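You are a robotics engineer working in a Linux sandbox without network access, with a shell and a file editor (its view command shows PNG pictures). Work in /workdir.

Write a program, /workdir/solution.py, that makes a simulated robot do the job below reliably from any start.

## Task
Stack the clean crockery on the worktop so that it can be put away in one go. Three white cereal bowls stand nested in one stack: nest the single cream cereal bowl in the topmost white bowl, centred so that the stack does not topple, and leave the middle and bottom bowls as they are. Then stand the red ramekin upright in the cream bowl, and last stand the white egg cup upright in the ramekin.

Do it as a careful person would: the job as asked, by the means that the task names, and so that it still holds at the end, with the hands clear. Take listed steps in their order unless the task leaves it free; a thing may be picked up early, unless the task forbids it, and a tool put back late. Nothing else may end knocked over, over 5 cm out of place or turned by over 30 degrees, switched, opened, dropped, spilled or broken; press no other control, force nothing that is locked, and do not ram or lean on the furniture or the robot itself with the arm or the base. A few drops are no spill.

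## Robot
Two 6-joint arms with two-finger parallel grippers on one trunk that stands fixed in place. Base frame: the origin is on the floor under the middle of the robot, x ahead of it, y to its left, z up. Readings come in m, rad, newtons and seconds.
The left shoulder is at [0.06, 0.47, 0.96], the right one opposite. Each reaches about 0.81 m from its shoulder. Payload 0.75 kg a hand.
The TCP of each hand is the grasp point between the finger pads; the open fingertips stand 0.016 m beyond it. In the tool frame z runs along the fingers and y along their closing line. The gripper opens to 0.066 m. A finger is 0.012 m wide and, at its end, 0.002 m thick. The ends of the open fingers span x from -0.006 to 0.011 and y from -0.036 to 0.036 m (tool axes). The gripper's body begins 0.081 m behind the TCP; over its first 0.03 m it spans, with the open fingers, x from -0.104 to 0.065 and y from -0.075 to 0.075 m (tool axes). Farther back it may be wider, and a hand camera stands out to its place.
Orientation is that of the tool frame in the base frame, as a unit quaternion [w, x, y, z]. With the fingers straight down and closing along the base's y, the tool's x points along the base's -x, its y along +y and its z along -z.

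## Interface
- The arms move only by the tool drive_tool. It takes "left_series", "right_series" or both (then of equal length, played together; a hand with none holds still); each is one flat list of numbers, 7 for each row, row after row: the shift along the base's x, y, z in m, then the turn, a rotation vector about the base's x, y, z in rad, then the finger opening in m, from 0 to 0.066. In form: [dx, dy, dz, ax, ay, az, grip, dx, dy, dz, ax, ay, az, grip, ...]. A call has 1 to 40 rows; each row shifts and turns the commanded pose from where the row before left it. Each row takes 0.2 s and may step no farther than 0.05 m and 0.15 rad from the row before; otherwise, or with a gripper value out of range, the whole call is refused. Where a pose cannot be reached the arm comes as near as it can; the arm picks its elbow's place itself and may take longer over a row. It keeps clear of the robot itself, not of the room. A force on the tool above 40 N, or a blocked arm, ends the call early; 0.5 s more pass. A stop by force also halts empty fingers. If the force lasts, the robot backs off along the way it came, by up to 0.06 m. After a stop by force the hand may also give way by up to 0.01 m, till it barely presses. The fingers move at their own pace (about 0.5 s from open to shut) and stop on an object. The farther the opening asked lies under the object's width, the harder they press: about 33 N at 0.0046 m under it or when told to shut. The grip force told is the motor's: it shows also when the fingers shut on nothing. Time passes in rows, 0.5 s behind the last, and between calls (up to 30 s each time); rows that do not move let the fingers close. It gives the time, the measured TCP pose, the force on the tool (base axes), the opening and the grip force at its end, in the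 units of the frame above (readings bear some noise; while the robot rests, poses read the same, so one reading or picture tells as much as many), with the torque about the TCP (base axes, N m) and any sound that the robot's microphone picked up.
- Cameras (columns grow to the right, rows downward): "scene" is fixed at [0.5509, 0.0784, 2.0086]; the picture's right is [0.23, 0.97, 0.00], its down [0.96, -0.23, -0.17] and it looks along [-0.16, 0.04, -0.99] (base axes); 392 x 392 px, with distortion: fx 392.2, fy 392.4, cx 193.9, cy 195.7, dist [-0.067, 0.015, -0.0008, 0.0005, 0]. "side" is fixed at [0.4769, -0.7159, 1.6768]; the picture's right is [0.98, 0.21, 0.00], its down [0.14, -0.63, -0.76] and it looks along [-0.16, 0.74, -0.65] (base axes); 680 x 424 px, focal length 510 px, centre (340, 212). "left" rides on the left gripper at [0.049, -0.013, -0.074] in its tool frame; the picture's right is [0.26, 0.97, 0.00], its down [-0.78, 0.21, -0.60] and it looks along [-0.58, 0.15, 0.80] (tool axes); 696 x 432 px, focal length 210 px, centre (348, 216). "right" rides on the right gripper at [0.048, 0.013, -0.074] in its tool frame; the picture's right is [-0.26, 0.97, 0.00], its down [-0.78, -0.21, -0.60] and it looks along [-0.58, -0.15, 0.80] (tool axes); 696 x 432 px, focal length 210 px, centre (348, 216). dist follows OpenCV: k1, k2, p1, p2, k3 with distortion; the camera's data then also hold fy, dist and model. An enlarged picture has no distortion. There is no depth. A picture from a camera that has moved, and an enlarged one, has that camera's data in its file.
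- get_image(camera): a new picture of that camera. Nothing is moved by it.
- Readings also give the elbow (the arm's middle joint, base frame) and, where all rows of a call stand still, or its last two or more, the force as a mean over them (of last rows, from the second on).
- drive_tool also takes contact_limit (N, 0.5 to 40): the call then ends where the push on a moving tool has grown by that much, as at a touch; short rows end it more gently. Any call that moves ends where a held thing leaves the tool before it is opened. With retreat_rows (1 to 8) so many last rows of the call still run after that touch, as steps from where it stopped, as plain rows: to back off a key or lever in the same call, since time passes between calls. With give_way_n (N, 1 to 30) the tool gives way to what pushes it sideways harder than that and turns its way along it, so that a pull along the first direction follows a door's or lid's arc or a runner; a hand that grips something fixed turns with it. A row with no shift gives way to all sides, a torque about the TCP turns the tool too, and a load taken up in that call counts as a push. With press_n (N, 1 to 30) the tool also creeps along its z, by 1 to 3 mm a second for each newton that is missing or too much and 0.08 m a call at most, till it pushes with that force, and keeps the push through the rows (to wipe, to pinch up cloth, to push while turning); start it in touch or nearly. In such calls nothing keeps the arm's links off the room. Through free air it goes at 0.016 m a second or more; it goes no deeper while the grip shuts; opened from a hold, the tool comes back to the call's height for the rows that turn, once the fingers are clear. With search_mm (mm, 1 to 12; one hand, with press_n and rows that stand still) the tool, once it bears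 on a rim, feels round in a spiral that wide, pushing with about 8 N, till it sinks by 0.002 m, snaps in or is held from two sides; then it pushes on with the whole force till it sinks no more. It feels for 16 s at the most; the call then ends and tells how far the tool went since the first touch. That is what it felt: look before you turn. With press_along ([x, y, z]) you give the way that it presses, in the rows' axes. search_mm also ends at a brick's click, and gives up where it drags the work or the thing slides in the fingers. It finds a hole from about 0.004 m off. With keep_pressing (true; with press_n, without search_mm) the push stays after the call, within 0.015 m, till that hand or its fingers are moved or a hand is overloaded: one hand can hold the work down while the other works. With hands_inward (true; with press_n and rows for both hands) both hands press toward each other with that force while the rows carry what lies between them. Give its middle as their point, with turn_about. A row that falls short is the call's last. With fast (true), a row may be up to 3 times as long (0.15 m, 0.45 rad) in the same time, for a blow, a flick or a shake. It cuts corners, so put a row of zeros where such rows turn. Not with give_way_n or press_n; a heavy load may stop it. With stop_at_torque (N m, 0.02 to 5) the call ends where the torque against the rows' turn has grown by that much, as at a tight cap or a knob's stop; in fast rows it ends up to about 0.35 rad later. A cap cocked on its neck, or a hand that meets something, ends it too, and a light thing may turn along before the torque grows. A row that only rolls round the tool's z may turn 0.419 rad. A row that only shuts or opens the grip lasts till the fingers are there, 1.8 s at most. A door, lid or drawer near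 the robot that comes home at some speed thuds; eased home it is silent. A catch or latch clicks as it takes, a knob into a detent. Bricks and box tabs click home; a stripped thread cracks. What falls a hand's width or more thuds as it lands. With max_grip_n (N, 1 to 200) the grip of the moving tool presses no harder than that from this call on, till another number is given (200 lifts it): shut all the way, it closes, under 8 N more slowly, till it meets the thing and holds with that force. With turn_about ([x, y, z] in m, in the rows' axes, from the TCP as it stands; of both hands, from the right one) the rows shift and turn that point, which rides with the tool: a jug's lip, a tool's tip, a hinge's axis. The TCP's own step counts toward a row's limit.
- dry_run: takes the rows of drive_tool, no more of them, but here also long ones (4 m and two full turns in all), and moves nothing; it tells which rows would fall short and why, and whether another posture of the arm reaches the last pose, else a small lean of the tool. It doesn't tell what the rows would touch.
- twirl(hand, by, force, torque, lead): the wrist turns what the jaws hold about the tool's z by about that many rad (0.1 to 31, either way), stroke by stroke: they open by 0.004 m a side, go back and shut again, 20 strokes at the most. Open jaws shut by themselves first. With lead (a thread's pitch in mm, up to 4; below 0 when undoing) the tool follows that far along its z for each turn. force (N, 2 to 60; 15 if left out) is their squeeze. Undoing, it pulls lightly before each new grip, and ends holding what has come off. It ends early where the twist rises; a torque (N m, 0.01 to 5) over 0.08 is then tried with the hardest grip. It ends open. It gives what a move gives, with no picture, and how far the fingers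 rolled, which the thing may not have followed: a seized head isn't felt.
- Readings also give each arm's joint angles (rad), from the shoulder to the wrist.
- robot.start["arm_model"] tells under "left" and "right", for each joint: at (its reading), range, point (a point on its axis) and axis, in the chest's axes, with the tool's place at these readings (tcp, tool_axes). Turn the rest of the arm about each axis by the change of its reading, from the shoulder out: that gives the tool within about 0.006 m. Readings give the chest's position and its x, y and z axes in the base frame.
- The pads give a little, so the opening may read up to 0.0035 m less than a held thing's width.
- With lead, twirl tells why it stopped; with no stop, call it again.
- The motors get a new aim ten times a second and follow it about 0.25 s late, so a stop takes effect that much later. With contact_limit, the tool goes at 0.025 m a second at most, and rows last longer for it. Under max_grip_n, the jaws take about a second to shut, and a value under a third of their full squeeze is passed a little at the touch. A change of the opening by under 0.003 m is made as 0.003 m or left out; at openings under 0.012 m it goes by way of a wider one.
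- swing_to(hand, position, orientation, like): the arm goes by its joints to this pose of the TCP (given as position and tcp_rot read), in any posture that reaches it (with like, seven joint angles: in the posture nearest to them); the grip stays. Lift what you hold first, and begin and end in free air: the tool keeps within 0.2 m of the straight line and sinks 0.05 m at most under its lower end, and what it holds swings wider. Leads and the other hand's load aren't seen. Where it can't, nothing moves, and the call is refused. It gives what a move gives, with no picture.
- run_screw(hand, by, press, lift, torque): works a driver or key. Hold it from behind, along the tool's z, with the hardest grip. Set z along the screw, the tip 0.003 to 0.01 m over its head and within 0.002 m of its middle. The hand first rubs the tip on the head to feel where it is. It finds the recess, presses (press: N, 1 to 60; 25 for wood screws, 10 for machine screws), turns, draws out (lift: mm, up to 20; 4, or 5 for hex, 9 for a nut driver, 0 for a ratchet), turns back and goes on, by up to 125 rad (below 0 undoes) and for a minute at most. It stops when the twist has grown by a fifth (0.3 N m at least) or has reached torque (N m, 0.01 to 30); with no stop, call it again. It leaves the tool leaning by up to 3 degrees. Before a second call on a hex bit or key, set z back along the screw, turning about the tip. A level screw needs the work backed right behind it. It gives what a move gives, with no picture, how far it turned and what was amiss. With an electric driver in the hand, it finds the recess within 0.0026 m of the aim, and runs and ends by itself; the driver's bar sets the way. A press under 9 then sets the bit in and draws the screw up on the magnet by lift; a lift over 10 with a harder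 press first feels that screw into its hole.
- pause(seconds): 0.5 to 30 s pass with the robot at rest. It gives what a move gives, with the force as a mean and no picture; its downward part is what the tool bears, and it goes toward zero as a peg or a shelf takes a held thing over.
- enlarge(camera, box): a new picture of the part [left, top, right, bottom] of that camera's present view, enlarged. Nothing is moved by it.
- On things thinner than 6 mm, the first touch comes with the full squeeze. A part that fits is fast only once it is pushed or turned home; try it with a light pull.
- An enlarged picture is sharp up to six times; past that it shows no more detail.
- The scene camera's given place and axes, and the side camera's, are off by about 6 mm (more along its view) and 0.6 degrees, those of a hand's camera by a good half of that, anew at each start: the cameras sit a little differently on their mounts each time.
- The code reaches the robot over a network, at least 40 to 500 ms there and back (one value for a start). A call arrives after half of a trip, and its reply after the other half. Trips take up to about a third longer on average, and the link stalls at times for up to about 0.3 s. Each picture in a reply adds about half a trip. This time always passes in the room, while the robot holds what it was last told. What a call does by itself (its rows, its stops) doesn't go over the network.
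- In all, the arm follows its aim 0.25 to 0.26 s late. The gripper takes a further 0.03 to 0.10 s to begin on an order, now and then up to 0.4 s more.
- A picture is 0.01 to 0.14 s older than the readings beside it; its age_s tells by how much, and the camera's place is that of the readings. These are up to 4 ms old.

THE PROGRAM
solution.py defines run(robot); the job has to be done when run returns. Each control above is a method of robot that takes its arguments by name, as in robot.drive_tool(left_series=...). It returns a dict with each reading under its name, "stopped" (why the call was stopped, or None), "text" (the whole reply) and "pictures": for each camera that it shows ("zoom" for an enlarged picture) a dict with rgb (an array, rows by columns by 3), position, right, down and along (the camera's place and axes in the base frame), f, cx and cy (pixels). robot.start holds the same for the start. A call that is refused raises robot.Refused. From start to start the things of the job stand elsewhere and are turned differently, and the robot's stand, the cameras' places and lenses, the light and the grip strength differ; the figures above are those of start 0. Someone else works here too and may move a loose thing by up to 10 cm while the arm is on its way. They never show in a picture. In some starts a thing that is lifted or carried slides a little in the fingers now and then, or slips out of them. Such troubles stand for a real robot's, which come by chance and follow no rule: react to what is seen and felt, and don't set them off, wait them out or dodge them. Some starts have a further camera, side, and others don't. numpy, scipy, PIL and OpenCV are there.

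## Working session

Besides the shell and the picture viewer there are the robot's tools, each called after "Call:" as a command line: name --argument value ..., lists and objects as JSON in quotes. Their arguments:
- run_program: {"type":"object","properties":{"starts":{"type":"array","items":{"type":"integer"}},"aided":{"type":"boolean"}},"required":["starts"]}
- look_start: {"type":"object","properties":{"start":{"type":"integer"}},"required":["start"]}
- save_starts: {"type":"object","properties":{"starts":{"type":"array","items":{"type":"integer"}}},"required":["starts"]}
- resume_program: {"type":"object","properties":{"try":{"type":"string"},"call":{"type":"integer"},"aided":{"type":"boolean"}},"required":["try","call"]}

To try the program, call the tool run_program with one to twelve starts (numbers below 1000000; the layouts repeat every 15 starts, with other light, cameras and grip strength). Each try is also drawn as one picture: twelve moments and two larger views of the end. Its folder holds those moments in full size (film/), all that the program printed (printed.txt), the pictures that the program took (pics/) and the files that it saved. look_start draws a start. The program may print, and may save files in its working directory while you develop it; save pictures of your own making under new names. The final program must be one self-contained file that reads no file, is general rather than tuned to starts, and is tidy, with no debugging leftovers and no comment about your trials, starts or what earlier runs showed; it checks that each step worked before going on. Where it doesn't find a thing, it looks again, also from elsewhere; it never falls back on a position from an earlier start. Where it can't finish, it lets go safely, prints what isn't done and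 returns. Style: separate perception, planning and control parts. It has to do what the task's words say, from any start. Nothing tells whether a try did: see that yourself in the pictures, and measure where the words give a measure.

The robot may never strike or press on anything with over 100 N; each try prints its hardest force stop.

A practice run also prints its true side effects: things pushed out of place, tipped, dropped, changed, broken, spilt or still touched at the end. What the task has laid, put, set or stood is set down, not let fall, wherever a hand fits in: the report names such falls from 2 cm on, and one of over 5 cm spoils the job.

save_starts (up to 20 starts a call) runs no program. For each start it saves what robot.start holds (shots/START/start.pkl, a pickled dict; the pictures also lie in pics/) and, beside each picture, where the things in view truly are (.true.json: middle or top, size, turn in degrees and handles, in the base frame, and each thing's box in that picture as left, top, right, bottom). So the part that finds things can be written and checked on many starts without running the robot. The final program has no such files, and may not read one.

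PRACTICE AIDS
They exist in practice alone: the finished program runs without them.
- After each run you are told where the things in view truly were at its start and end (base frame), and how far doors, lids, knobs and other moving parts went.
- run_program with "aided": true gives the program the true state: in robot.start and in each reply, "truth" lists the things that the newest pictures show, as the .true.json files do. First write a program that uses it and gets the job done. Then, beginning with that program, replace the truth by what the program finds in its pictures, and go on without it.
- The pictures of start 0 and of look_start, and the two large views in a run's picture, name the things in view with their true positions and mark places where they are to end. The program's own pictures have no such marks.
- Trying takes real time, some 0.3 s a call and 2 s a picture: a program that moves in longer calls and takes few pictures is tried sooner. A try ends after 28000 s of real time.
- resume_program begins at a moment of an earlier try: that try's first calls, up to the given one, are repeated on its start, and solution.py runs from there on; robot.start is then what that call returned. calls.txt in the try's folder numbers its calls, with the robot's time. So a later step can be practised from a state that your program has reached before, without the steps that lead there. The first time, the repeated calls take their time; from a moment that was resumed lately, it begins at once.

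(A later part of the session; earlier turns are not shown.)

```bash
cd /workdir; cat src/a_head.py src/d_survey.py
```

```text
"""Stack the crockery: cream bowl into the white stack, ramekin into it, egg cup into the ramekin.

Models      shapes of the crockery and of the hand, kinematics of the arms
Perception  outlines of those shapes are fitted to the edges in the pictures
Planning    choice of arm, grasp and way, by reach and clearance
Control     moves, guided by the hand's camera, and the check after each step
"""
import contextlib
import functools
import itertools
from dataclasses import dataclass, field, replace

import cv2
import numpy as np
from scipy import ndimage
from scipy.interpolate import PchipInterpolator
from scipy.linalg import block_diag
from scipy.spatial.transform import Rotation

UP = np.array([0.0, 0.0, 1.0])
WORKTOP = 0.91
SHOULDER = np.array([0.06, 0.47, 0.96])
OPEN = 0.066
UPRIGHT, TOPPLED = np.radians([5, 60])


def turn(vector):
    """Rotation matrix of a rotation vector."""
    return Rotation.from_rotvec(vector).as_matrix()


def turn_vector(matrix):
    return Rotation.from_matrix(matrix).as_rotvec()


def unit(vector):
    return vector / np.maximum(np.linalg.norm(vector, axis=-1, keepdims=True), 1e-12)


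def angle_between(a, b):
    return float(np.arccos(np.clip(a @ b, -1.0, 1.0)))


def turn_onto(a, b):
    """The smallest rotation that takes direction a to direction b."""
    return turn(unit(np.cross(a, b)) * angle_between(a, b))


@dataclass(frozen=True)
class Pose:
    p: np.ndarray
    R: np.ndarray = field(default_factory=lambda: np.eye(3))

    def __matmul__(self, other):
        return Pose(self.p + self.R @ other.p, self.R @ other.R)

    def inverse(self):
        return Pose(-self.R.T @ self.p, self.R.T)

    def outward(self, points):
        """Points of this frame, in the outer frame."""
        return points @ self.R.T + self.p

    def inward(self, points):
        """Points of the outer frame, in this frame."""
        return (points - self.p) @ self.R

    def shifted(self, shift):
        return Pose(self.p + shift, self.R)

    def towards(self, other, share):
        return Pose(self.p + share * (other.p - self.p), turn(share * turn_vector(other.R @ self.R.T)) @ self.R)

    @property
    def axis(self):
        return self.R[:, 2]

    @property
    def tilt(self):
        return angle_between(self.axis, UP)


def nudged(pose, change, pivot):
    """The pose after a shift and a turn (six numbers) about a point."""
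    rotation = turn(change[3:])
    return Pose(pivot + change[:3] + rotation @ (pose.p - pivot), rotation @ pose.R)


def change_between(pose, start, lever):
    """The shift and turn about a point of the body (lever, in its frame) that lead from start to pose."""
    return np.r_[pose.outward(lever) - start.outward(lever), turn_vector(pose.R @ start.R.T)]


# ---------------------------------------------------------------- perception: finding things

WORK_AREA = np.array([(0.22, 0.82), (-0.66, 0.54)])
LEAST_SUPPORT = {STACK: 0.5, BOWL: 0.65, RAMEKIN: 0.5, EGG_CUP: 0.8}
LYING = 86.5
RESTING_TILTS = {STACK: (), BOWL: (15, 30, 45), RAMEKIN: (18, 35, 52, 70, LYING), EGG_CUP: (LYING,)}


def rested(name, pose):
    """The pose after the thing is raised or lowered till it touches the worktop."""
    return pose.shifted((WORKTOP - pose.outward(SHAPES[name].skin(0.004))[:, 2].min()) * UP)


def middle_of(name, pose):
    return pose.outward(SHAPES[name].height / 2 * UP)


def is_propped(pose):
    """Whether a thing neither stands nor lies flat."""
    return UPRIGHT < pose.tilt < np.radians(LYING - 3)


def turn_doubt(pose):
    """How little is known of a resting thing's turn about the base's axes."""
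    return np.radians([8, 8, 8] if is_propped(pose) else [0.2, 0.2, 8])


def tilted_stances(name, tilt, step):
    """The poses of a thing that rests on the worktop at a tilt, every so many degrees round the base's z axis."""
    R = spins(1, np.radians(tilt))
    first = rested(name, Pose(-SHAPES[name].height / 2 * R[:, 2], R))
    return [Pose(np.zeros(3), yaw) @ first for yaw in spins(2, np.radians(np.arange(0, 360, step)))]


def square_about(place, half):
    """The part of the work area within a square."""
    return np.clip(place[:2, None] + [-half, half], WORK_AREA[:, :1] - 0.06, WORK_AREA[:, 1:] + 0.06)


def likely_poses(view, name, stances, area):
    """The poses within an area in which a thing's outline best meets a picture's edges."""
    shape, tile, step = SHAPES[name], 0.12, 0.004
    side = np.arange(-tile / 2, tile / 2, step)
    shifts = np.stack(np.meshgrid(side, side, [0.0]), -1).reshape(-1, 3)
    poses, scores = [], []
    for x, y, stance in itertools.product(*(np.arange(low + tile / 2, high, tile) for low, high in area), stances):
        pose = stance.shifted([x, y, 0])
        local = view.pose.inverse() @ pose
        shown = shifts[view.shows(view.pixels(local.p + shifts @ view.pose.R + shape.height * local.axis))]
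        if local.p[2] < 0.08 or not len(shown):
            continue
        outline = outline_of(name, view.pose, {name: pose}, shape.radius / 5)
        outline = outline.where(outline.kinds != ANY_CONTRAST)
        blur = np.clip(np.round(1.6 * step * view.f[0] / local.p[2]) / 2, 1.0, 4.0)
        match = shift_scores(view, local.outward(outline.points), outline.normals @ local.R.T, outline.kinds,
                             shown @ view.pose.R, blur)
        for k in distinct_best(match, shown, shape.radius, 4):
            poses.append(pose.shifted(shown[k]))
            scores.append(match[k])
    places = np.array([np.r_[pose.p, 3 * shape.radius * pose.axis] for pose in poses])
    count = 10 if name == EGG_CUP or len(stances) > 1 else 4
    return [poses[k] for k in distinct_best(np.array(scores), places, shape.radius, count)]


def colours_on(view, pose, radius, height):
    pixels = view.project(pose.outward(circle(radius, height, 48)))
    return view.sample(pixels[view.shows(pixels)][:, None])[:, 0] if view.shows(pixels).any() else np.zeros((1, 3))


def inside_colour(view, name, pose):
    shape = SHAPES[name]
    return np.median(colours_on(view, pose, 0.75 * shape.radius, shape.height), axis=0)


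def warmth(colour):
    return (colour[..., 0] - colour[..., 2]) / (colour[..., 0] + colour[..., 2] + 10)


def redness(colour):
    return (colour[..., 0] - colour[..., 1]) / (colour[..., 0] + 10)


def surroundings(view, name, pose):
    """The colours just outside a thing's silhouette."""
    outline = outline_of(name, view.pose, {name: pose}, SHAPES[name].radius / 5)
    hull = cv2.convexHull(view.project(pose.outward(outline.points)).astype(np.float32))[:, 0]
    margin = 0.014 * view.f[0] / np.linalg.norm(pose.p - view.pose.p)
    pixels = hull + margin * unit(hull - hull.mean(0))
    return view.sample(pixels[:, None])[:, 0]


def fit_resting(view, name, pose, others):
    """Fits a thing that rests on a level surface to a picture. Gives its pose and support.
    The tilt of a propped thing is fitted too; for that freedom its support counts less."""
    height = 0.006 if is_propped(pose) else 0.002
    doubts = {CAMERA: doubt(1e-4, 0.01), name: np.r_[0.01, 0.01, height, turn_doubt(pose)]}
    fitter = Fitter(view, {CAMERA: view.pose, **others, name: pose}, doubts, {CAMERA: view.pose})
    scale = view.f[0] / np.linalg.norm(pose.p - view.pose.p) / 350
    reaches = np.array([3.0, 2.0, 1.0]).repeat(2 if is_propped(pose) else 1)
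    fit = fitter.fit(fitter.beliefs, [name], np.maximum(reaches * scale, 2))
    if is_propped(pose):
        return rested(name, fit.poses[name]), fit.support[name] - 0.1
    place, yaw = fit.poses[name].p, turn_vector(fit.poses[name].R @ pose.R.T)[2]
    return Pose(np.r_[place[:2], pose.p[2]], spins(2, yaw) @ pose.R), fit.support[name]


def looks_like(view, name, pose):
    """Whether the colours at a fitted place suit the thing: white or cream against the worktop, or a red wall."""
    inside, around = inside_colour(view, name, pose), np.median(surroundings(view, name, pose), axis=0)
    if name == RAMEKIN:
        wall = np.concatenate([colours_on(view, pose, SHAPES[name].radius - 0.001, z) for z in (0.043, 0.03, 0.015)])
        return np.percentile(redness(wall), 95) > redness(around if pose.tilt > TOPPLED else inside) + 0.1
    if name == EGG_CUP:
        return -0.16 < warmth(inside) - warmth(around) < 0.08 and warmth(around) < 0.24
    return inside.mean() > 1.2 * around.mean()


def room_between(name, places, things):
    """How far a thing would be from the nearest of the others, seen from above, at each of these places."""
    gaps = [np.linalg.norm(places[..., :2] - pose.p[:2], axis=-1) - SHAPES[n].radius for n, pose in things.items()]
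    return np.min(gaps, axis=0, initial=1.0) - SHAPES[name].radius


def stands_clear(view, name, pose, known):
    """Whether a thing in this pose would be neither within the known things nor mostly hidden by them."""
    alone, among = (len(outline_of(name, view.pose, {**others, name: pose}, 0.005).points) for others in ({}, known))
    return room_between(name, middle_of(name, pose), known) > -0.02 and among > 0.6 * alone


def sightings(view, name, poses, known):
    """Those of the poses, once fitted, in which a picture shows this thing clear of the known ones; the best first."""
    fits = [fit_resting(view, name, pose, known) for pose in poses if stands_clear(view, name, pose, known)]
    return [pose for pose, support in sorted(fits, key=lambda fit: -fit[1])
            if support > LEAST_SUPPORT[name] and stands_clear(view, name, pose, known) and looks_like(view, name, pose)]


def find_things(view, names, known, focus, credible):
    """Finds the named things on the worktop, in poses for which credible(name, pose) holds. About a focus, tilted ones
    are looked for too. The white bowls and the cream one are told apart by their colours."""
    found = {}
    for name in sorted(names, key=ORDER.index):
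        poses = likely_poses(view, name, [Pose(WORKTOP * UP)], WORK_AREA if focus is None else square_about(focus, 0.3))
        if focus is not None:
            stances = [stance for tilt in RESTING_TILTS[name] for stance in tilted_stances(name, tilt, 15)]
            poses += likely_poses(view, name, stances, square_about(focus, 0.18))
        options = [pose for pose in sightings(view, name, poses, {**known, **found}) if credible(name, pose)]
        if name == STACK:
            options = sorted(options[:2], key=lambda pose: warmth(inside_colour(view, name, pose)))
        if options:
            found[name] = options[0]
    if STACK in names:
        warmths = [warmth(inside_colour(view, name, found[name])) for name in (STACK, BOWL) if name in found]
        if len(warmths) < 2 or warmths[1] < warmths[0] + 0.04:
            found = {name: pose for name, pose in found.items() if name not in (STACK, BOWL)}
    return found


def free_spots(view, name, things, area):
    """Places within an area where one of the things could be stood: clear of the others, and bare worktop
    in the picture. Those that both arms reach best come first."""
    radius, others = SHAPES[name].radius, {n: pose for n, pose in things.items() if n != name}
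    bare = np.median(np.concatenate([surroundings(view, n, pose) for n, pose in things.items()]), axis=0)
    disc = np.concatenate([circle(r, 0.0, 36) for r in np.linspace(0.01, max(radius, 0.045), 5)])

    def is_bare(place):
        points = place + disc
        colours = view.sample(view.project(points)[:, None])[:, 0]
        contrast = np.abs(np.log((colours + 10) / (bare + 10))).max(1)
        odd = (contrast > 0.45) | (np.abs(warmth(colours) - warmth(bare)) > 0.12)
        return np.mean(odd & (room_between(name, points, things) + radius > 0.025)) < 0.03

    ranges = [np.arange(low + 0.015, high, 0.015) for low, high in area]
    places = np.reshape(list(itertools.product(*ranges, [WORKTOP])), (-1, 3))
    places = np.reshape(list(filter(is_bare, places[room_between(name, places, others) > 0.025])), (-1, 3))
    far_shoulder = np.hypot(places[:, 0], np.abs(places[:, 1]) + SHOULDER[1])
    merits = np.minimum(room_between(name, places, others), 0.06) - 2 * far_shoulder
    return [Pose(places[k]) for k in distinct_best(merits, places, 0.05, 12)]


# ---------------------------------------------------------------- perception: what is known

SEAT_HEIGHT = {STACK: 3 * NEST_PITCH, BOWL: 0.0155, RAMEKIN: 0.008}
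LEEWAY = {BOWL: (0.006, 0.006, np.radians(5)),  # aside, in height, in tilt
          RAMEKIN: (0.012, 0.007, np.radians(7)),
          EGG_CUP: (0.017, 0.008, np.radians(10))}
LOOSE, FIRM = 4, 1


class World:
    """The poses of the crockery, as the fixed cameras place it, and which of it stands in the pile."""

    def __init__(self):
        self.things, self.pile, self.spots = {}, [STACK], []
        self.places_seen, self.refuted, self.forgotten = [], [], {}

    @property
    def area(self):
        """The ranges of x and y within which things have stood: there the worktop is known to be."""
        return np.array([np.min(self.places_seen, axis=0), np.max(self.places_seen, axis=0)]).T

    def others(self, name):
        return {n: pose for n, pose in self.things.items() if n != name}

    def seat(self):
        """Where the foot of the next thing is to stand."""
        top = self.pile[-1]
        return Pose(self.things[top].outward(SEAT_HEIGHT[top] * UP))

    def is_on_pile(self, name):
        offset = self.things[name].p - self.seat().p
        return np.linalg.norm(offset[:2]) < 0.06 and offset[2] > -0.01

    def is_seated(self, name):
        aside, above, tilt = LEEWAY[name]
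        offset = self.things[name].p - self.seat().p
        return np.linalg.norm(offset[:2]) < aside and abs(offset[2]) < above and self.things[name].tilt < tilt

    def spot_under(self, name, pose):
        """The spot on the worktop under a thing, in a list that is empty if the thing can't be stood there."""
        place = np.r_[pose.p[:2], WORKTOP]
        known = np.allclose(np.clip(place[:2], *self.area.T), place[:2], atol=0.02)
        return [Pose(place)] if known and room_between(name, place, self.others(name)) > 0.004 else []

    def forget(self, name):
        if name in self.things:
            self.forgotten[name] = self.things.pop(name)

    def last_pose(self, name):
        return self.things.get(name) or self.forgotten.get(name)

    def is_credible(self, name, pose):
        """Whether to believe a far sighting: not if far from the thing's last place, or refuted by a close look."""
        last = self.last_pose(name) or pose
        return (np.linalg.norm((pose.p - last.p)[:2]) < 0.25
                and not any(n == name and np.linalg.norm(pose.p - place) < 0.02 for n, place in self.refuted))

    def survey(self, view, names, focus=None):
        """Looks for these things on the worktop. Returns those that it doesn't find.
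        A close view, aimed at a focus, also shows tilted things there, and is believed where a far one has misled."""
        known = {name: pose for name, pose in self.things.items() if name not in names}
        found = find_things(view, names, known, focus, self.is_credible if focus is None else lambda name, pose: True)
        self.things.update(found)
        self.places_seen += [pose.p[:2] for pose in found.values()]
        return [name for name in names if name not in found]

    def track_pile(self, view):
        """Follows the pile, by its topmost bowl, if it is no longer where it was."""
        name = self.pile[:2][-1]
        was = self.things[name].p
        if fit_resting(view, name, self.things[name], self.others(name))[1] > 0.55:
            return
        loose = {n: pose for n, pose in self.things.items() if n not in self.pile}
        places = sightings(view, name, likely_poses(view, name, [Pose(was * UP)], square_about(was, 0.12)), loose)
        if places and min(np.linalg.norm(pose.p - was) for pose in places) > 0.03:
            self.things.update({n: self.things[n].shifted(places[0].p - was) for n in self.pile})

    def fitter(self, arm, view, doubts, pivots=None):
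        beliefs = {CAMERA: arm.pose @ arm.mount, **self.things}
        if arm.held:
            beliefs[arm.held] = arm.pose @ arm.grip
        doubts = {CAMERA: doubt(0.0003, 0.1), **{name: doubt(0.0003, 0.2) for name in self.things}, **doubts}
        return Fitter(view, beliefs, doubts, {CAMERA: Pose(arm.pose.p), **(pivots or {})}, arm.held)

    def locate(self, arm, view, names, span):
        """Corrects the hand's pose by things in its picture, which may lie up to span from where they are expected.
        The turn of a loose thing that isn't upright is corrected too."""
        tilted = {n: self.things[n] for n in names if n not in self.pile and self.things[n].tilt > UPRIGHT}
        doubts = {name: np.r_[0.0003, 0.0003, 0.0003, turn_doubt(pose)] for name, pose in tilted.items()}
        fitter = self.fitter(arm, view, {CAMERA: np.maximum(arm.doubt(), doubt(span / 3, 0, 0)), **doubts},
                             {name: Pose(middle_of(name, pose)) for name, pose in tilted.items()})
        fit = fitter.fit(fitter.beliefs, names, (8, 6, 4, 3))
        for name in names:
            if fit.quality < 0.75:
                fit = best_fit(fit, fitter.fit(fitter.search(name, CAMERA, span).poses, names, (4, 3)))
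        if fit.quality < 0.55:
            return False
        arm.correct(fit.poses[CAMERA] @ arm.mount.inverse())
        self.things.update({name: fit.poses[name] for name in tilted})
        return True

    def measure(self, arm, view, name, span):
        """Measures the pose of one thing in the pile, by a hand whose own pose is known. It may lie up to span off.
        The flutes of an empty ramekin pass for a good part of an egg cup, so that has to match closely."""
        fitter = self.fitter(arm, view, {name: doubt(span / 4, 300 * span)})
        fit = fitter.fit(fitter.beliefs, [name], (8, 6, 4, 3))
        if fit.quality < 0.7:
            fit = best_fit(fit, fitter.search(name, name, span))
        if fit.quality < 0.45 or (name == EGG_CUP and fit.support[name] < 0.75):
            return False
        self.things[name] = fit.poses[name]
        return True

    def measure_grip(self, arm, view, play):
        """Measures how the held thing sits. It may slide along the fingers, swing between them and twist."""
        name, closing, way = arm.held, arm.pose.R[:, 1], arm.pose.R @ arm.way_out
        pinch = {name: Pose(arm.pose.outward(FINGER_TIP), np.column_stack([np.cross(closing, way), closing, way]))}

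        def fitter(slide, droop, swing, twist):
            across = slide if name == EGG_CUP else 0.0
            doubts = np.r_[across + play * 0.0004, play * 0.0004, slide, np.radians([droop, swing, twist])]
            return self.fitter(arm, view, {name: doubts}, pinch)

        close = fitter(0.0015, play * 1.0, 2.0, play * 0.4)
        fit = close.fit(close.beliefs, [name], (3 + 2 * play, 6, 4, 3))
        for swing, twist, enough in ((40, 0, 0.71), (5, 15, 0.65)):
            if fit.support[name] < enough:
                wide = fitter(0.01, 8.0, 15.0, play * 0.4 + twist / 2).search_grip(swing, twist)
                fit = wide if wide.quality > max(fit.quality + 0.1, 0.55) else fit
        if fit.quality < 0.45:
            return False
        self.things[name] = fit.poses[name]
        arm.grip = arm.pose.inverse() @ fit.poses[name]
        return True
```

```bash
cd /workdir; cat src/e_plan.py src/f_arm.py
```

```text
# ---------------------------------------------------------------- planning

NEAR, HOVER = 0.04, 0.085
YAWS = spins(2, np.radians(np.arange(0, 360, 10)))
LEAST_ROOM, AMPLE_ROOM = 0.017, 0.035
LIFTS = np.array([0.0, 0.004, 0.008])
RELAY_COST = 1.5
RETRY_COST = 1.0
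SKIP = 0.08
CLEAR_SIGHT = 0.2
FLATTEST = np.radians(58)
SLANTS = np.radians([0, 20, -20, 40, -40])


@dataclass(frozen=True)
class Grasp:
    """The tool's pose in a thing's frame, and the way by which the fingers come and go."""
    tool: Pose
    way: np.ndarray
    opening: float
    release: float
    droop: np.ndarray
    cost: float

    def turned(self, R):
        return replace(self, tool=Pose(np.zeros(3), R) @ self.tool, way=R @ self.way, droop=R @ self.droop)

    def at(self, thing, distance=0.0):
        """The tool's pose on a thing, drawn back by a distance: first along the way, then upward."""
        along = min(distance, NEAR)
        return (thing @ self.tool.shifted(along * self.way)).shifted((distance - along) * UP)

    def loaded(self, tool):
        """A pose of the tool in the thing's frame, as it will be once the thing hangs in the fingers."""
        return nudged(tool, np.r_[0, 0, 0, -self.droop], tool.outward(FINGER_TIP))


def tool_at(tip, closing, pointing):
    R = np.column_stack([np.cross(closing, pointing), closing, pointing])
    return Pose(tip - R @ FINGER_TIP, R)


def rim_grasps(shape, depths, droop):
    """Pinches of the wall, with the fingers skewed along it as far as its curve leaves them room.
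    depths gives a cost for each depth: deep ones hold best."""
    top = np.argmax(shape.line[:, 1])

    def mid_wall(height):
        faces = (shape.line[:top], shape.line[:top:-1])
        return np.array([np.mean([np.interp(height, f[:, 1], f[:, 0]) for f in faces]), 0, height])

    along = np.array([0.0, 1.0, 0.0])
    for depth, sign, skew in itertools.product(depths, (1, -1), np.radians(np.arange(-50, 51, 10))):
        tip = mid_wall(shape.height - depth)
        way = unit(mid_wall(shape.height - 0.004) - tip)
        tool = tool_at(tip + 0.3 * depth * np.tan(skew) * along, sign * np.cross(along, way),
                       np.sin(skew) * along - np.cos(skew) * way)
        rooms = {opening: shape.distance(tool.outward(hand_skin(opening))).min() for opening in (0.034, 0.018)}
        cost = 3 * skew ** 2 + depths[depth] + 300 * max(0.012 - rooms[0.034], 0)
        for opening, extra in ((0.034, 0), (0.018, 2)):
            if rooms[opening] > 0.004:
                yield Grasp(tool, way, opening, 0.014, -droop * along, cost + extra)


def cup_grasps(shape, depth):
    """Grasps across the cup, with the fingers leaning by various angles. The flattest are for a cup that lies."""
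    for lean in np.radians(np.arange(-90, 91, 5)):
        pointing = np.array([np.sin(lean), 0, -np.cos(lean)])
        tip = np.array([0.006 * np.sin(lean), 0, shape.height - depth * max(0.4 + 0.6 * np.cos(lean), 0.74)])
        way = UP if abs(lean) < FLATTEST else -pointing
        yield Grasp(tool_at(tip, np.array([0.0, 1.0, 0.0]), pointing), way, OPEN, 0.064, np.zeros(3), 1.2 * lean ** 2)


def wheel_grasps(shape, depth):
    """Grasps of a thing that lies on its side, between its foot and its rim."""
    for closing in (UP, -UP):
        pointing = np.array([-1.0, 0.0, 0.0])
        tool = tool_at(np.array([shape.radius - depth, 0, shape.height / 2]), closing, pointing)
        yield Grasp(tool, -pointing, OPEN, 0.064, np.zeros(3), 1.0)


GRASPS = {
    BOWL: [*rim_grasps(SHAPES[BOWL], {0.021: 0.0, 0.018: 0.8, 0.015: 4.0}, np.radians(4.5))],
    RAMEKIN: [*rim_grasps(SHAPES[RAMEKIN], {0.026: 0.0, 0.022: 0.7, 0.018: 1.8, 0.015: 4.0}, np.radians(-2)),
              *wheel_grasps(SHAPES[RAMEKIN], 0.026)],
    EGG_CUP: [*cup_grasps(SHAPES[EGG_CUP], 0.022)],
}


def grip_depth(name, tool):
    """How far below a thing's rim the fingertips are, for a pose of the tool in its frame."""
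    return SHAPES[name].height - tool.outward(FINGER_TIP)[2]


def clearance(points, things):
    """Distance of each point from the worktop and the things."""
    room = points[..., 2] - WORKTOP
    for name, pose in things.items():
        room = np.minimum(room, SHAPES[name].distance(pose.inward(points)))
    return room


def crowding(room, least, ample):
    """0 with ample room, rising to 4 with the least that will do, infinite below that."""
    share = np.min((room - least) / (ample - least), axis=-1)
    return np.where(share >= 0, 4 * np.maximum(1 - share, 0) ** 2, np.inf)


@functools.cache
def sight_costs(arm, name):
    """For each grasp, how poorly the hand's camera sees the held thing, and the pile under it."""
    shape, view, under = SHAPES[name], arm.field_of_view, ORDER[:ORDER.index(name)][::-1][:2]
    depths = 0.05 + np.cumsum([SEAT_HEIGHT[n] for n in under])
    poses = {name: Pose(np.zeros(3)), **{n: Pose(-depth * UP) for n, depth in zip(under, depths)}}
    costs = []
    for grasp in GRASPS[name]:
        camera = grasp.loaded(grasp.tool) @ arm.mount
        edges = np.concatenate([poses[n].outward(outline_of(n, camera, poses, 0.008).points) for n in under])
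        rim, pile = (view.shows(view.pixels(camera.inward(points)))
                     for points in (circle(shape.radius, shape.height, 72), edges))
        steepness = np.arcsin(unit(camera.p - shape.height * UP)[2]) / np.radians(35)
        flat, partial, hidden = np.maximum(1 - np.array([steepness, rim.mean() / 0.5, pile.sum() / 28]), 0)
        costs.append((1350 * shape.radius ** 2 * (flat ** 2 + 1.5 * partial), 12 * hidden ** 2))
    return np.array(costs)


def round_about(thing, tool):
    """Positions and orientations of the tool at each yaw about a thing's axis."""
    return thing.outward(YAWS @ tool.p), thing.R @ YAWS @ tool.R


def reach_costs(arm, p, R, lifts):
    """The strain of tool poses and of these lifts from them, with the lean that each needs against the lean allowed."""
    flatness = np.arccos(np.clip(-R[:, 2, 2], -1, 1)) / FLATTEST
    cost = np.where(flatness < 1, 4 * flatness ** 10, np.inf)
    p, R = arm.as_read_many(p, R)
    for weight, lift, allowed in [(1.0, 0.0, 0.025)] + [(0.3, *entry) for entry in lifts]:
        lean = arm.kinematics.lean_needed(p + lift, R)
        excess = np.linalg.norm(lean, axis=1) / allowed
        cost += weight * arm.kinematics.strain(p + lift, turn(lean) @ R) + np.where(excess < 5, excess ** 2, np.inf)
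    return cost


def roll_at(arm, p, R):
    return arm.kinematics.angles(p, R)[..., 5]


def pick_costs(arm, name, grasp, things):
    """The cost of taking a thing by a grasp at each yaw. What lies behind the things is not known to be clear,
    and a pose that has been tried on the thing before has evidently failed."""
    thing, others = things[name], {n: pose for n, pose in things.items() if n != name}
    p, R = round_about(thing, grasp.tool)
    back = NEAR * (YAWS @ grasp.way) @ thing.R.T
    cost = reach_costs(arm, p, R, [(back, 0.1), (back + (HOVER - NEAR) * UP, 0.4)])
    cost += 0.05 * np.abs(roll_at(arm, p, R) - roll_at(arm, arm.read.p, arm.read.R))
    for pose in arm.tried[name]:
        cost += RETRY_COST * ((np.linalg.norm(p - pose.p, axis=1) < 0.025) & (np.sum(R * pose.R, axis=(1, 2)) > 2.85))
    able = np.isfinite(cost)
    if able.any():
        skin = hand_skin(grasp.opening)[::2]
        points = p[able, None] + skin @ np.swapaxes(R[able], 1, 2)
        behind = np.maximum(thing.p[0] + SHAPES[name].radius + 0.03 - points[..., 0], points[..., 2] - WORKTOP - 0.1)
        room = np.minimum(clearance(points, others), np.maximum(behind, 0.012))
        rear = np.minimum(FINGER_TIP[2] - skin[:, 2], 0.1)
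        cost[able] += crowding(room, 0.002 + 0.08 * rear, 0.015 + 0.2 * rear)
    return cost


def place_costs(arm, tool, release, seat, others):
    """The cost of letting a thing go over a seat at each lift and yaw. The tool's pose is in the thing's frame."""
    p, R = round_about(seat, tool)
    cost = np.add.outer(350 * LIFTS, reach_costs(arm, p, R, [(NEAR * UP, 0.15), (HOVER * UP, 0.3)]))
    able = np.isfinite(cost[0])
    if able.any():
        skin = hand_skin(release)
        rear = FINGER_TIP[2] - skin[:, 2]
        points = p[able, None] + skin @ np.swapaxes(R[able], 1, 2) + LIFTS[:, None, None, None] * UP
        cost[:, able] += crowding(clearance(points, others), 0.04 * rear, 0.005 + 0.1 * rear)
    return cost


@dataclass(frozen=True)
class Plan:
    cost: float
    arm: object = None
    grasp: Grasp = None
    seat: Pose = None


def on_worktop(seat):
    return seat.p[2] < WORKTOP + 0.06


def plan_transfer(arms, name, things, seat):
    """The cheapest arm and grasp to take a thing from where it is and set it on a seat."""
    others = {n: pose for n, pose in things.items() if n != name}
    weights = [0.5, 0.0] if on_worktop(seat) else [1.0, 1.0]
    options = [(grasp.cost + sight @ weights, arm, grasp)
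               for arm in arms for grasp, sight in zip(GRASPS[name], sight_costs(arm, name))]
    best = Plan(np.inf)
    for cost, arm, grasp in sorted(options, key=lambda option: option[0]):
        if cost >= best.cost:
            break
        picking = pick_costs(arm, name, grasp, things)
        if cost + picking.min() >= best.cost:
            continue
        placing = place_costs(arm, grasp.loaded(grasp.tool), grasp.release, seat, others).min(0)
        first, last = (roll_at(arm, *round_about(pose, grasp.tool)) for pose in (things[name], seat))
        total = cost + picking + np.min(placing + 0.1 * np.abs(first[:, None] - last), axis=1)
        if total.min() < best.cost:
            best = Plan(total.min(), arm, grasp.turned(YAWS[np.argmin(total)]), seat)
    return best


def edge_cost(name, spot, things):
    """The cost of standing a thing near the worktop's front edge, which may lie right before the foremost thing."""
    front = min(pose.p[0] - SHAPES[n].radius for n, pose in things.items())
    return 25 * max(front + SHAPES[name].radius + 0.06 - spot.p[0], 0)


def plan_step(arms, name, things, seat, spots):
    """The transfer of a thing to its seat, or first to a spot on the worktop from which that is much easier."""
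    best = plan_transfer(arms, name, things, seat)
    least = best.cost - RELAY_COST
    for spot in spots if least > 2 else []:
        onward = edge_cost(name, spot, things) + plan_transfer(arms, name, {**things, name: spot}, seat).cost
        first = plan_transfer(arms, name, things, spot) if onward < least else Plan(np.inf)
        if first.cost + onward < least:
            best, least = first, first.cost + onward
    return best


def plan_righting(arms, name, things, spots):
    """The transfer that stands a toppled thing up on the worktop, or first lays it down facing a better way."""
    if not spots:
        return Plan(np.inf)
    seat = min(spots[:4], key=lambda spot: plan_transfer(arms, name, things, spot).cost)
    laid = [stance.shifted(spot.p * [1, 1, 0]) for spot in spots[:2] for stance in tilted_stances(name, LYING, 45)]
    return plan_step(arms, name, things, seat, laid)


def plan_placing(arm, seats, others):
    """The pose in which a held thing is best let go: over one of the seats, and as low as the fingers fit."""
    tool, best, least = arm.grip.inverse(), None, np.inf
    for seat in seats:
        costs = (place_costs(arm, tool, arm.grasp.release, seat, others) + edge_cost(arm.held, seat, others)
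                 + 15 * np.linalg.norm(seat.p - (arm.pose @ arm.grip).p)
                 + 0.5 * np.abs(roll_at(arm, *round_about(seat, tool)) - roll_at(arm, arm.read.p, arm.read.R)))
        if costs.min() < least:
            lift, yaw = np.unravel_index(np.argmin(costs), costs.shape)
            place = Pose(seat.p, seat.R @ YAWS[yaw])
            lean = angle_between((arm.as_true(arm.as_read(place @ tool)) @ arm.grip).axis, place.axis)
            best, least = place.shifted((LIFTS[lift] + lean * SHAPES[arm.held].radius) * UP), costs.min()
    return best


def plan_look(arms, point, distance, slants):
    """An arm and a pose in which its camera sees a point past the fingers, from that far, at one of those slants."""
    options = []
    for arm, slant in itertools.product(arms, slants):
        sight = arm.mount.p + distance * spins(1, -CLEAR_SIGHT) @ UP
        R = spins(1, np.pi + CLEAR_SIGHT + slant)
        p, R = round_about(Pose(point), Pose(-R @ sight, R))
        costs = reach_costs(arm, p, R, []) + abs(slant) + 0.5 * np.abs(roll_at(arm, p, R))
        options.append((costs.min(), arm, Pose(p[np.argmin(costs)], R[np.argmin(costs)])))
    cost, arm, pose = min(options, key=lambda option: option[0])
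    return (arm, pose) if cost < np.inf else None


def straight_path(start, goal):
    return [start.towards(goal, share) for share in np.linspace(0, 1, 5)]


def path_by(arm, goal, course):
    """The arm's readings on the way to a goal, by a course of (share of the way, height). The wrist turns evenly."""
    start, kinematics = arm.read, arm.kinematics
    first, last = kinematics.angles_at(start), kinematics.angles_at(goal)
    corners, path = [(0.0, start.p[2])] + course + [(1.0, goal.p[2])], [start]
    for a, b in zip(corners, corners[1:]):
        for share, height in np.linspace(a, b, 2 + int(30 * (b[0] - a[0]) + 100 * abs(b[1] - a[1])))[1:]:
            place = np.r_[(start.p + share * (goal.p - start.p))[:2], height]
            path.append(kinematics.within_reach(Pose(place, kinematics.pose(first + share * (last - first)).R)))
    return path


def room_along(arm, path, things):
    """How far the hand and what it holds are from everything else, at each pose of a path."""
    skin = hand_skin(max(arm.gap, arm.opening))[::3]
    if arm.held:
        skin = np.r_[skin, arm.grip.outward(SHAPES[arm.held].skin(0.02))]
    others = {n: pose for n, pose in things.items() if n != arm.held}
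    return clearance(np.array([arm.as_true(pose).outward(skin) for pose in path]), others).min(1)


def can_stay_low(arm, goal, things):
    """Whether the direct path to a goal is about level, and no tighter than it may be or than its start is."""
    room = room_along(arm, path_by(arm, goal, []), things)
    return abs(goal.p[2] - arm.read.p[2]) < NEAR and room.min() > min(LEAST_ROOM, room[0] - 0.003)


def plan_route(arm, goal, things, level):
    """A path to a goal (as the arm reads it). It crosses with ample room at the level or above;
    without a level it stays as low as it can."""
    if level is None and can_stay_low(arm, goal, things):
        return path_by(arm, goal, [])
    top = max(arm.read.p[2], goal.p[2], level or 0)
    courses = [[(0.0, height), (1.0, height)] for height in top + np.array([0, 0.025, 0.05, 0.09, 0.14])]
    if level is None:
        ramps = [[(share if goal.p[2] > arm.read.p[2] else 1 - share, top)] for share in (0.8, 0.6, 0.4, 0.2)]
        courses = [[]] + ramps + courses
    best, least = None, np.inf
    for course in courses:
        path = path_by(arm, goal, course)
        room = room_along(arm, path, things)
        gone = np.r_[0, np.cumsum([np.linalg.norm(b.p - a.p) for a, b in zip(path, path[1:])])]
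        need = np.minimum(AMPLE_ROOM, np.minimum(room[0] + 0.2 * gone, room[-1] + 0.2 * (gone[-1] - gone)))
        lack = np.max(need - room)
        if lack < least - 0.002:
            best, least = path, lack
        if lack < 0.006:
            break
    return best


def plan_low_carry(arm, place, others, area):
    """The pose to which a held thing is carried low before it is raised to its place: over free worktop, away from
    the edges, with more room on the side where it is held, toward which it would swing and skip if it fell."""
    name, tool, start = arm.held, arm.grip.inverse(), (arm.pose @ arm.grip).p
    skips = SKIP * (YAWS @ tool.outward(FINGER_TIP))[:, :2] / SHAPES[name].radius
    rolls = [roll_at(arm, pose.p, pose.R) for pose in (arm.pose, place @ tool)]
    low, high = area[:, 0] + [0.07, 0.04], area[:, 1]
    options = []
    for x, y in itertools.product(np.arange(-6, 7) * 0.03, repeat=2):
        spot = Pose(np.array([start[0] + x, start[1] + y, WORKTOP + NEAR]))
        room = room_between(name, np.linspace(start, spot.p, 8), others)
        if room.min() < min(0.025, room[0] - 0.002) or spot.p[0] > max(start[0], high[0] - SHAPES[name].radius):
            continue
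        falls = spot.p[:2] + np.multiply.outer([0, 1], skips)
        astray = (np.linalg.norm(falls - np.clip(falls, low, high), axis=-1)
                  + np.maximum(-room_between(name, falls, others), 0) / 2)
        turns = np.abs(np.subtract.outer(rolls, roll_at(arm, *round_about(spot, tool)))).T
        costs = 60 * astray.max(0) + 4 * (np.hypot(x, y) + np.linalg.norm(place.p - spot.p)) + turns @ [0.3, 0.45]
        options.append((costs, spot))
    best, least = None, np.inf
    for costs, spot in sorted(options, key=lambda option: option[0].min()):
        if costs.min() >= least:
            break
        costs = costs + place_costs(arm, tool, arm.gap, spot, others)[0]
        for yaw in np.argsort(costs)[:6]:
            pose = Pose(spot.p, YAWS[yaw])
            if costs[yaw] < least and can_stay_low(arm, arm.as_read(pose @ tool), others):
                best, least = pose, costs[yaw]
    return best


def paced(path, step, swing):
    """The poses of a path row by row, easing in and out, with at most that step (m) and swing (rad) a row."""
    spans = [max(np.linalg.norm(b.p - a.p) / step, np.linalg.norm(turn_vector(b.R @ a.R.T)) / swing, 1e-6)
             for a, b in zip(path, path[1:])]
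    gone = np.r_[0, np.cumsum(spans)]
    count = int(np.ceil(gone[-1])) + (2 if gone[-1] > 1.5 else 0)
    speeds = np.minimum(np.minimum(np.arange(1, count + 1), np.arange(count, 0, -1)), 2.5)
    while gone[-1] * speeds.max() / speeds.sum() > 1.05:
        speeds = np.insert(speeds, len(speeds) // 2, 2.5)
    places = np.interp(np.cumsum(speeds) / speeds.sum() * gone[-1], gone, np.arange(len(path)))
    index = np.minimum(places.astype(int), len(path) - 2)
    return [path[0]] + [path[i].towards(path[i + 1], place - i) for i, place in zip(index, places)]


# ---------------------------------------------------------------- control: one arm

class Setback(Exception):
    """A step did not work out."""
    weight = 1


class Blocked(Setback):
    """The hand is held up."""


class Overload(Setback):
    """The robot has stopped a move because of its force."""
    weight = 3


class Arm:
    """An arm: its readings, what its camera has shown of their error, what it holds, and its moves."""
    BRISK, CAREFUL, SLOW = (0.04, 0.13), (0.022, 0.09), (0.007, 0.04)
    SLACK = np.radians([0.08, 0.8, 0.3, 0.05, 0.12, 0.03])
    NEGLIGIBLE = np.radians([0.05, 0.12, 0.2, 0.3, 0.3, 0.4])
    SAG = 0.07
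    STUCK = 0.016

    def __init__(self, robot, side):
        self.robot, self.side, self.kinematics = robot, side, Kinematics(side)
        self.note(robot.start)
        self.opening, self.command, self.last_sense, self.undone = OPEN, self.read, np.zeros(6), np.zeros(3)
        self.free_lead, self.interrupted = self.lead(), False
        self.field_of_view = View(robot.start["pictures"][side])
        self.given_mount = self.mount = self.read.inverse() @ self.field_of_view.pose
        self.field_of_view.hide_fingers(self.mount, 0.004)
        self.offset, self.twist, self.checked_at = np.zeros(3), np.eye(3), None
        self.held, self.grip, self.grasp, self.way_out = None, None, None, None
        self.tried = {name: [] for name in ORDER}

    def note(self, reply):
        w, x, y, z = reply[self.side + "_tcp_rot"]
        self.read = Pose(np.array(reply[self.side + "_position"], float), Rotation.from_quat([x, y, z, w]).as_matrix())
        self.gap = reply[self.side + "_finger_gap"]

    def heading(self, p):
        ray = p - self.kinematics.shoulder
        return spins(2, np.arctan2(ray[..., 1], ray[..., 0]))

    def error_turn(self, p):
        """The hand's turn against its reading. It swings round the shoulder with the arm."""
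        return self.heading(p) @ self.twist @ np.swapaxes(self.heading(p), -1, -2)

    def as_true(self, read):
        return Pose(read.p + self.offset, self.error_turn(read.p) @ read.R)

    def as_read_many(self, p, R):
        return p - self.offset, np.swapaxes(self.error_turn(p), -1, -2) @ R

    def as_read(self, pose):
        """The reading at a pose. Where the arm is too short, the tool leans about the foot of what it holds."""
        lever = self.grip.p if self.held else np.zeros(3)
        return self.kinematics.within_reach(Pose(*self.as_read_many(pose.p, pose.R)), lever)

    @property
    def pose(self):
        return self.as_true(self.read)

    def correct(self, tool):
        """Takes over the pose of the tool as a picture showed it."""
        self.offset = tool.p - self.read.p
        self.twist = self.heading(self.read.p).T @ tool.R @ self.read.R.T @ self.heading(self.read.p)
        self.checked_at = self.read

    def doubt(self):
        """How far the tool may have strayed from its corrected reading since the last picture."""
        if self.checked_at is None:
            return doubt(0.015, 4.0, 0.005)
        gone = np.linalg.norm(self.read.p - self.checked_at.p)
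        turned = np.linalg.norm(turn_vector(self.read.R @ self.checked_at.R.T))
        return doubt(0.0015 + 0.06 * gone + 0.003 * turned, min(0.4 + 2 * gone + 0.4 * turned, 1.5),
                     min(0.001 + 0.015 * gone + 0.002 * turned, 0.005))

    def picture(self):
        view = View(self.robot.get_image(camera=self.side)["pictures"][self.side])
        self.read = view.pose @ self.given_mount.inverse()
        return view

    def look(self):
        view = self.picture()
        view.hide_fingers(self.mount, self.gap)
        return view

    def calibrate(self):
        """Finds where the camera sits on the hand, from the fingers in its picture; if need be at other gaps too."""
        shots = [(View(self.robot.start["pictures"][self.side]), self.gap)]
        self.mount, match = calibrate_mount(shots, self.given_mount)
        for opening in (0.04, 0.02):
            if match < 0.8:
                self.set_fingers(opening)
                shots.append((self.picture(), self.gap))
                self.mount, match = calibrate_mount(shots, self.given_mount)

    def drive(self, commands):
        """Leads the commanded pose through these poses."""
        rows = []
        for command in commands:
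            change = change_between(command, self.command, np.zeros(3))
            parts = int(max(np.linalg.norm(change[:3]) / 0.049, np.linalg.norm(change[3:]) / 0.148)) + 1
            rows += [[*change / parts, self.opening]] * parts
            self.command = command
        for first in range(0, len(rows), 40):
            reply = self.robot.drive_tool(**{self.side + "_series": np.ravel(rows[first:first + 40]).tolist()})
            self.note(reply)
            trouble = reply["stopped"] or next((key for key in reply if "out of reach" in key), None)
            if trouble:
                self.command, self.undone, self.interrupted = self.read, np.zeros(3), True
            if reply["stopped"] or (trouble and first + 40 < len(rows)):
                raise (Overload if "force" in trouble else Setback)(f"{self.side} arm: {trouble}")

    def sag(self, angles):
        """How far the joints yield to the arm's weight."""
        upper = self.kinematics.UPPER_ARM * np.sin(angles[1])
        fore = self.kinematics.FOREARM * np.sin(angles[1] + angles[2])
        return self.SAG * np.array([0, upper + fore, fore, 0, 0, 0])

    def lead(self):
        """How far the command is ahead of the joints, beyond what their sag and slack account for."""
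        commanded, reached = (self.kinematics.angles_at(pose) for pose in (self.command, self.read))
        return commanded - reached + self.sag(reached) - self.last_sense * self.SLACK

    def follow(self, path, pace):
        """Follows a path from the present reading, allowing for the sag and for the slack of joints that reverse.
        A stop sets the command back to the reading; then the lead of the last free move is restored."""
        angles = [self.kinematics.angles_at(pose) for pose in paced(path, *pace)]
        lead, self.interrupted = self.free_lead if self.interrupted else self.lead(), False
        if not self.undone.any():
            self.free_lead = lead
        reached, commands = angles[0], []
        for present, coming in zip(angles, angles[1:] + angles[-1:]):
            turning = np.abs(coming - reached) > self.NEGLIGIBLE
            self.last_sense = np.where(turning, np.sign(coming - reached), self.last_sense)
            commands.append(self.kinematics.pose(present + lead + self.last_sense * self.SLACK - self.sag(present)))
            reached = np.where(turning, coming, reached)
        self.drive(commands + commands[-1:])
        stayed = np.linalg.norm(self.read.p - path[0].p) < 0.005
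        self.undone = self.undone + path[-1].p - self.read.p if stayed else np.zeros(3)
        if np.linalg.norm(self.undone) > self.STUCK:
            self.ease_off()
            raise Blocked(f"the {self.side} hand is held up")

    def ease_off(self):
        """Takes back what has been commanded since the hand last moved, so that it presses on nothing."""
        undone, self.undone = self.undone, np.zeros(3)
        if np.linalg.norm(undone) > 0.005:
            self.drive([self.command.shifted(-undone)])

    def settle(self, target, tolerance):
        """Makes up for what the soft joints leave undone of a move."""
        for _ in range(4):
            error = change_between(target, self.read, np.zeros(3))
            if np.linalg.norm(error[:3]) < tolerance and np.linalg.norm(error[3:]) < 0.012 + 6 * tolerance:
                break
            self.follow(straight_path(self.read, target), self.SLOW)

    def move(self, goal, pace, tolerance):
        target = self.as_read(goal)
        self.follow(straight_path(self.read, target), pace)
        self.settle(target, tolerance)

    def travel(self, goal, things, level=None):
        """Goes to a pose by a way clear of the things."""
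        target = self.as_read(goal)
        self.follow(plan_route(self, target, things, level), self.CAREFUL if self.held else self.BRISK)
        self.settle(target, 0.008)

    def set_fingers(self, opening):
        self.opening = opening
        self.drive([self.command] * 3)

    def has_hold(self):
        return self.held is not None and self.gap > 0.001

    def let_go(self):
        """Opens the fingers a little, and draws them back by the way they came."""
        self.ease_off()
        if self.opening < self.grasp.release:
            self.set_fingers(np.clip(self.gap + 0.009, self.grasp.release, OPEN))
        way, self.held, self.way_out = self.way_out, None, None
        self.move(self.pose.shifted(NEAR * self.pose.R @ way), self.SLOW, 0.01)
```

```bash
cd /workdir; cut -c1-230 runs/024_start126/dev.txt | sed -n 71,125p; ls runs/024_start126/film runs/024_start126/pics | head -40 | tr '\n' ' '
```

```text
   #60 t198 l rows 28 want [ 257.2   51.7 -104.5] miss [ 1.3  0.  11.2]  [ 685.6  174.4 1061.5] gap 34.0 f 0 F [-16.   6.  -4.]  
   #61 t199 l rows 6 d [-5.  -0.4  3.9] [-0.2 -0.2  0.2] g34 -> [ 686.2  175.3 1036.6] gap 34.0 f 0 F [20. -7.  8.] stopped in row 6 (left hand): the force on the tool passed its limit at 40 N (the readings are from after the stop
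>> Setback: left arm: stopped in row 6 (left hand): the force on the tool passed its limit at 40 N (the readings are from after the stop); the commanded pose is now the measured one
   #62 t205 l rows 24 want [-399.7  364.8  132.8] miss [ 1.5 -0.9 10.4]  [ 288.   539.2 1179.8] gap 34.0 f 0 F [12.  2.  8.]  
   #63 t206 l rows 4 want [ -1.5   0.9 -10.4] miss [-0.3  0.7  0.8]  [ 286.2  540.8 1170.2] gap 34.0 f 0 F [10.  5. 14.]  
P22 survey missing ['cream bowl'] {'ramek': [378.0, -409.0, 0], 'egg c': [486.0, -401.0, 0]} ['TRUE [435. -82. 957.] tilt 32', 'TRUE [ 379. -402.  933.] tilt 0', 'TRUE [ 487. -392.  941.] tilt 0']
   #65 t211 l rows 9 want [-78.8 114.9  -0.8] miss [ 0.3 -0.7 -1.9]  [ 207.7  655.  1167.5] gap 34.0 f 0 F [ -6. -10. -12.]  
   #66 t214 r rows 9 want [ -82.  -116.4   -0.3] miss [-1.5 -1.2  1.4]  [ 205.9 -656.9 1170.8] gap 65.9 f 0 F [ -5.   8. -12.]  
P23 survey missing ['cream bowl'] {} ['TRUE [435. -82. 957.] tilt 32']
P24 survey missing ['cream bowl'] {} ['TRUE [435. -82. 957.] tilt 32']
   #69 t218 l rows 9 want [  78.8 -114.9    1.9] miss [-1.8  0.9 -0.6]  [ 284.7  541.  1168.8] gap 34.0 f 0 F [-10.  -2. -12.]  
   #70 t222 r rows 16 want [237.8 318.3 -44. ] miss [-5.1  0.6 14.5]  [ 438.6 -338.  1141.3] gap 65.9 f 0 F [ 9. -1.  7.]  
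   #71 t224 r rows 7 want [  5.1  -0.6 -14.5] miss [ 1.7 -1.3 -6.5]  [ 445.4 -339.9 1120.3] gap 65.9 f 0 F [ 1. -1.  5.]  
P25 locate True white 0.91/132 fits 3 offset [-4.4 -0.9 -6.6] change [-8.   1.3 -4.1] twist [-2.4  1.9 -0.2] 
P25 measure True cream 0.90/105 fits 2 centre [ 439.4 -219.2  996.3] tilt 1.4 off seat [  0.5  -3.2 -21.2] TRUE [435. -82. 957.] tilt 32
   #73 t230 r rows 22 want [-55.7  76.9  43.3] miss [-0.4  2.1 -4.6]  [ 389.9 -260.3 1159.4] gap 65.9 f 0 F [14.  8. 12.]  
P26 locate True white 0.97/114 fits 3 offset [ 4.5 -1.2 -4.8] change [ 8.9 -0.3  1.8] twist [-2.4  1.9 -0.2] 
P26 measure False cream 0.46/124 fits 4 centre [ 439.2 -216.8 1017.4] tilt 0.0 off seat [0. 0. 0.] TRUE [435. -82. 957.] tilt 32
   #75 t234 r rows 12 want [-103.6 -279.7   10. ] miss [ 4.3 -1.1 -1.7]  [ 290.8 -541.2 1167.7] gap 65.9 f 0 F [ 0.  2. -4.]  
   #76 t240 l rows 23 want [ 325.8 -175.8  -48.1] miss [-6.7 -1.3 13.8]  [ 603.8  363.9 1134.5] gap 65.9 f 0 F [15.  2.  7.]  
   #77 t242 l rows 7 want [  6.7   1.3 -13.8] miss [ 0.5  0.5 -4.4]  [ 611.   365.7 1116.3] gap 65.9 f 0 F [-21.  -2.  -8.]  
P27 locate False white 0.52/80 fits 5 offset [ 0.6 -0.2 -0.9] change [0. 0. 0.] twist [0.2 3.4 0.3] 
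P27 survey missing ['cream bowl'] {} ['TRUE [435. -82. 957.] tilt 32']
   #79 t256 l rows 23 want [-324.1  175.    53.2] miss [4.6 0.7 7.9]  [ 291.1  540.8 1177.3] gap 65.9 f 0 F [13.  2. 11.]  
   #80 t258 l rows 6 want [-4.6 -0.7 -7.9] miss [-0.1  0.5  0.3]  [ 286.4  540.6 1169.7] gap 65.9 f 0 F [11.  4. 13.]  
   #81 t261 r rows 10 want [ 98.3 170.9   0.8] miss [-3.2 -2.1  2.6]  [ 385.9 -372.4 1171.1] gap 65.9 f 0 F [-1. -1.  5.]  
P28 locate True white 0.95/126 fits 1 offset [ 4.1 -2.5 -2.7] change [-0.4 -1.2  2.2] twist [-1.9  1.4 -0.2] 
P28 survey missing ['cream bowl'] {} ['TRUE [435. -82. 957.] tilt 32']
   #83 t271 r rows 10 want [ -99.3 -167.7   -1.2] miss [ 1.9  1.8 -0.7]  [ 288.4 -538.3 1168.7] gap 65.9 f 0 F [ -8.   4. -13.]  
   #84 t275 l rows 16 want [ 141.5 -421.9  -10.2] miss [-7.2 -0.1 10.1]  [ 420.7  118.6 1169.6] gap 65.9 f 0 F [-0.  1.  5.]  
   #85 t277 l rows 6 want [  7.2   0.1 -10.1] miss [-0.  -1.8  0.5]  [ 427.9  116.9 1160. ] gap 65.9 f 0 F [ 2. -3. 10.]  
P29 locate False white 0.53/76 fits 5 offset [ 0.6 -0.2 -0.9] change [0. 0. 0.] twist [0.2 3.4 0.3] 
P29 survey missing [] {'cream': [430.0, -84.0, 31]} ['TRUE [435. -82. 957.] tilt 32']
   #87 t290 l rows 16 want [-141.7  423.6    9.4] miss [  2.1   4.1 -12.5]  [ 288.6  544.2 1156.9] gap 65.9 f 0 F [ -8.  -3. -13.]  
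   #88 t292 l rows 6 want [-2.1 -4.1 12.5] miss [-0.   0.5  0.1]  [ 286.5  540.6 1169.5] gap 65.9 f 0 F [ -9.  -2. -13.]  
   #89 t299 r rows 30 want [ 89.3 435.6 -72.1] miss [ 0.8 -0.3  5.3]  [ 378.5 -103.  1101.9] gap 34.0 f 0 F [ -8. -12.  -6.]  
P30 locate True cream 0.98/136 fits 1 offset [-1.3 -1.9 -2.6] change [-5.4  0.6  0. ] twist [-1.7  1.5 -0.3] 
>> t299 PICK cream bowl right cost 3.1 depth 18 skew -10
   #91 t301 r rows 7 want [  0.3   2.3 -51.8] miss [-1.6 -1.2  1. ]  [ 378.2 -102.5 1051.3] gap 34.0 f 0 F [1. 1. 5.]  
   #92 t302 r rows 3 want [ 1.6  1.2 -1. ] miss [-0.4 -0.5 -1.1]  [ 379.4 -101.8 1049.2] gap 34.0 f 0 F [-13. -23. -10.]  
P31 locate True cream 0.93/166 fits 1 offset [-1.3 -1.7 -2. ] change [0.  0.2 0.6] twist [-1.8  1.4 -0.3] 
   #94 t304 r rows 3 want [-3.6  3.8 -0.9] miss [-0.3  1.3 -0. ]  [ 376.1  -97.3 1048.3] gap 34.0 f 0 F [-14. -26. -13.]  
P32 locate True cream 0.96/158 fits 1 offset [-1.5 -1.8 -1.9] change [-0.2 -0.2  0.1] twist [-1.8  1.4 -0.2] 
   #96 t305 r rows 3 want [-3.2  1.8 -1.7] miss [-0.  1.  1.]  [ 373.6  -95.2 1047.7] gap 34.0 f 0 F [1. 0. 3.]  
P33 locate True cream 0.96/156 fits 1 offset [-1.5 -2.  -1.7] change [ 0.  -0.1  0.1] twist [-1.8  1.4 -0.2] 
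   #98 t307 r rows 3 want [-3.6  2.2 -2.7] miss [-0.8 -0.3 -0.3]  [ 370.   -94.1 1044.8] gap 34.0 f 0 F [-10. -21.  -7.]  
P34 locate True cream 0.94/153 fits 1 offset [-1.5 -1.8 -1.6] change [-0.1  0.1  0.2] twist [-1.8  1.4 -0.2] 
   #100 t309 r rows 10 want [  4.7 -11.2 -38.1] miss [-1.8  1.5 -5.1]  [ 373.7 -104.6 1001.7] gap 34.0 f 0 F [14. 26.  5.]  
   #101 t311 r rows 3 want [ 1.8 -1.5  5.1] miss [-1.1  0.4 -1.2]  [ 374.4 -105.7 1005.6] gap 34.0 f 0 F [11. 24.  4.]  
P35 locate True cream 0.97/183 fits 1 offset [-2.1 -1.7 -0.2] change [-0.5  0.2  1.4] twist [-1.8  1.3 -0.2] 
   #103 t312 r rows 3 d [0. 0. 0.] [0. 0. 0.] g0 -> [ 375.3 -106.1 1007.5] gap 3.2 f 28 F [ 7. 14. -0.]  
P36 grip True cream 0.92/120 fits 6 centre [429.1 -86.1 953.1] tilt 32.8 slid [-1.   1.9  3.4] [-0.6  0.2 -0.6] depth 13.6 TRUE [433. -84. 957.] tilt 33
   #105 t319 r rows 10 want [-1.1 20.7 33.1] miss [-0.7  0.3 -1.2]  [ 374.2  -85.9 1039.8] gap 2.9 f 28 F [-14. -29. -15.]  
P37 grip True cream 0.96/139 fits 1 centre [426.  -67.4 983.6] tilt 34.4 slid [-0.1  0.7 -0.8] [ 2.   0.1 -0. ] depth 14.1 TRUE [429. -66. 987.] tilt 34
   #107 t322 r rows 12 want [ 73.1   0.5 -22.3] miss [ -0.6  -1.  -12.2]  [ 447.3  -87.1 1005.6] gap 2.9 f 28 F [20. 20.  4.]  
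runs/024_start126/film: 00_0s.png 01_20s.png 02_49s.png 03_56s.png 04_105s.png 05_113s.png 06_169s.png 07_214s.png 08_290s.png 09_343s.png 10_416s.png 11_461s.png  runs/024_start126/pics: 000_left.json 000_left.png 000_right.json 000_right.png 000_scene.json 000_scene.png 000_side.json 000_side.png 004_scene.json 004_scene.png 008_right.json 008_right.png 011_right.json 011_right.png 015_right.json 015_right.png 017_right.json 017_right.png 020_right.json 020_right.png 022_right.json 022_right.png 029_scene.json 029_scene.png 033_scene.json 
```

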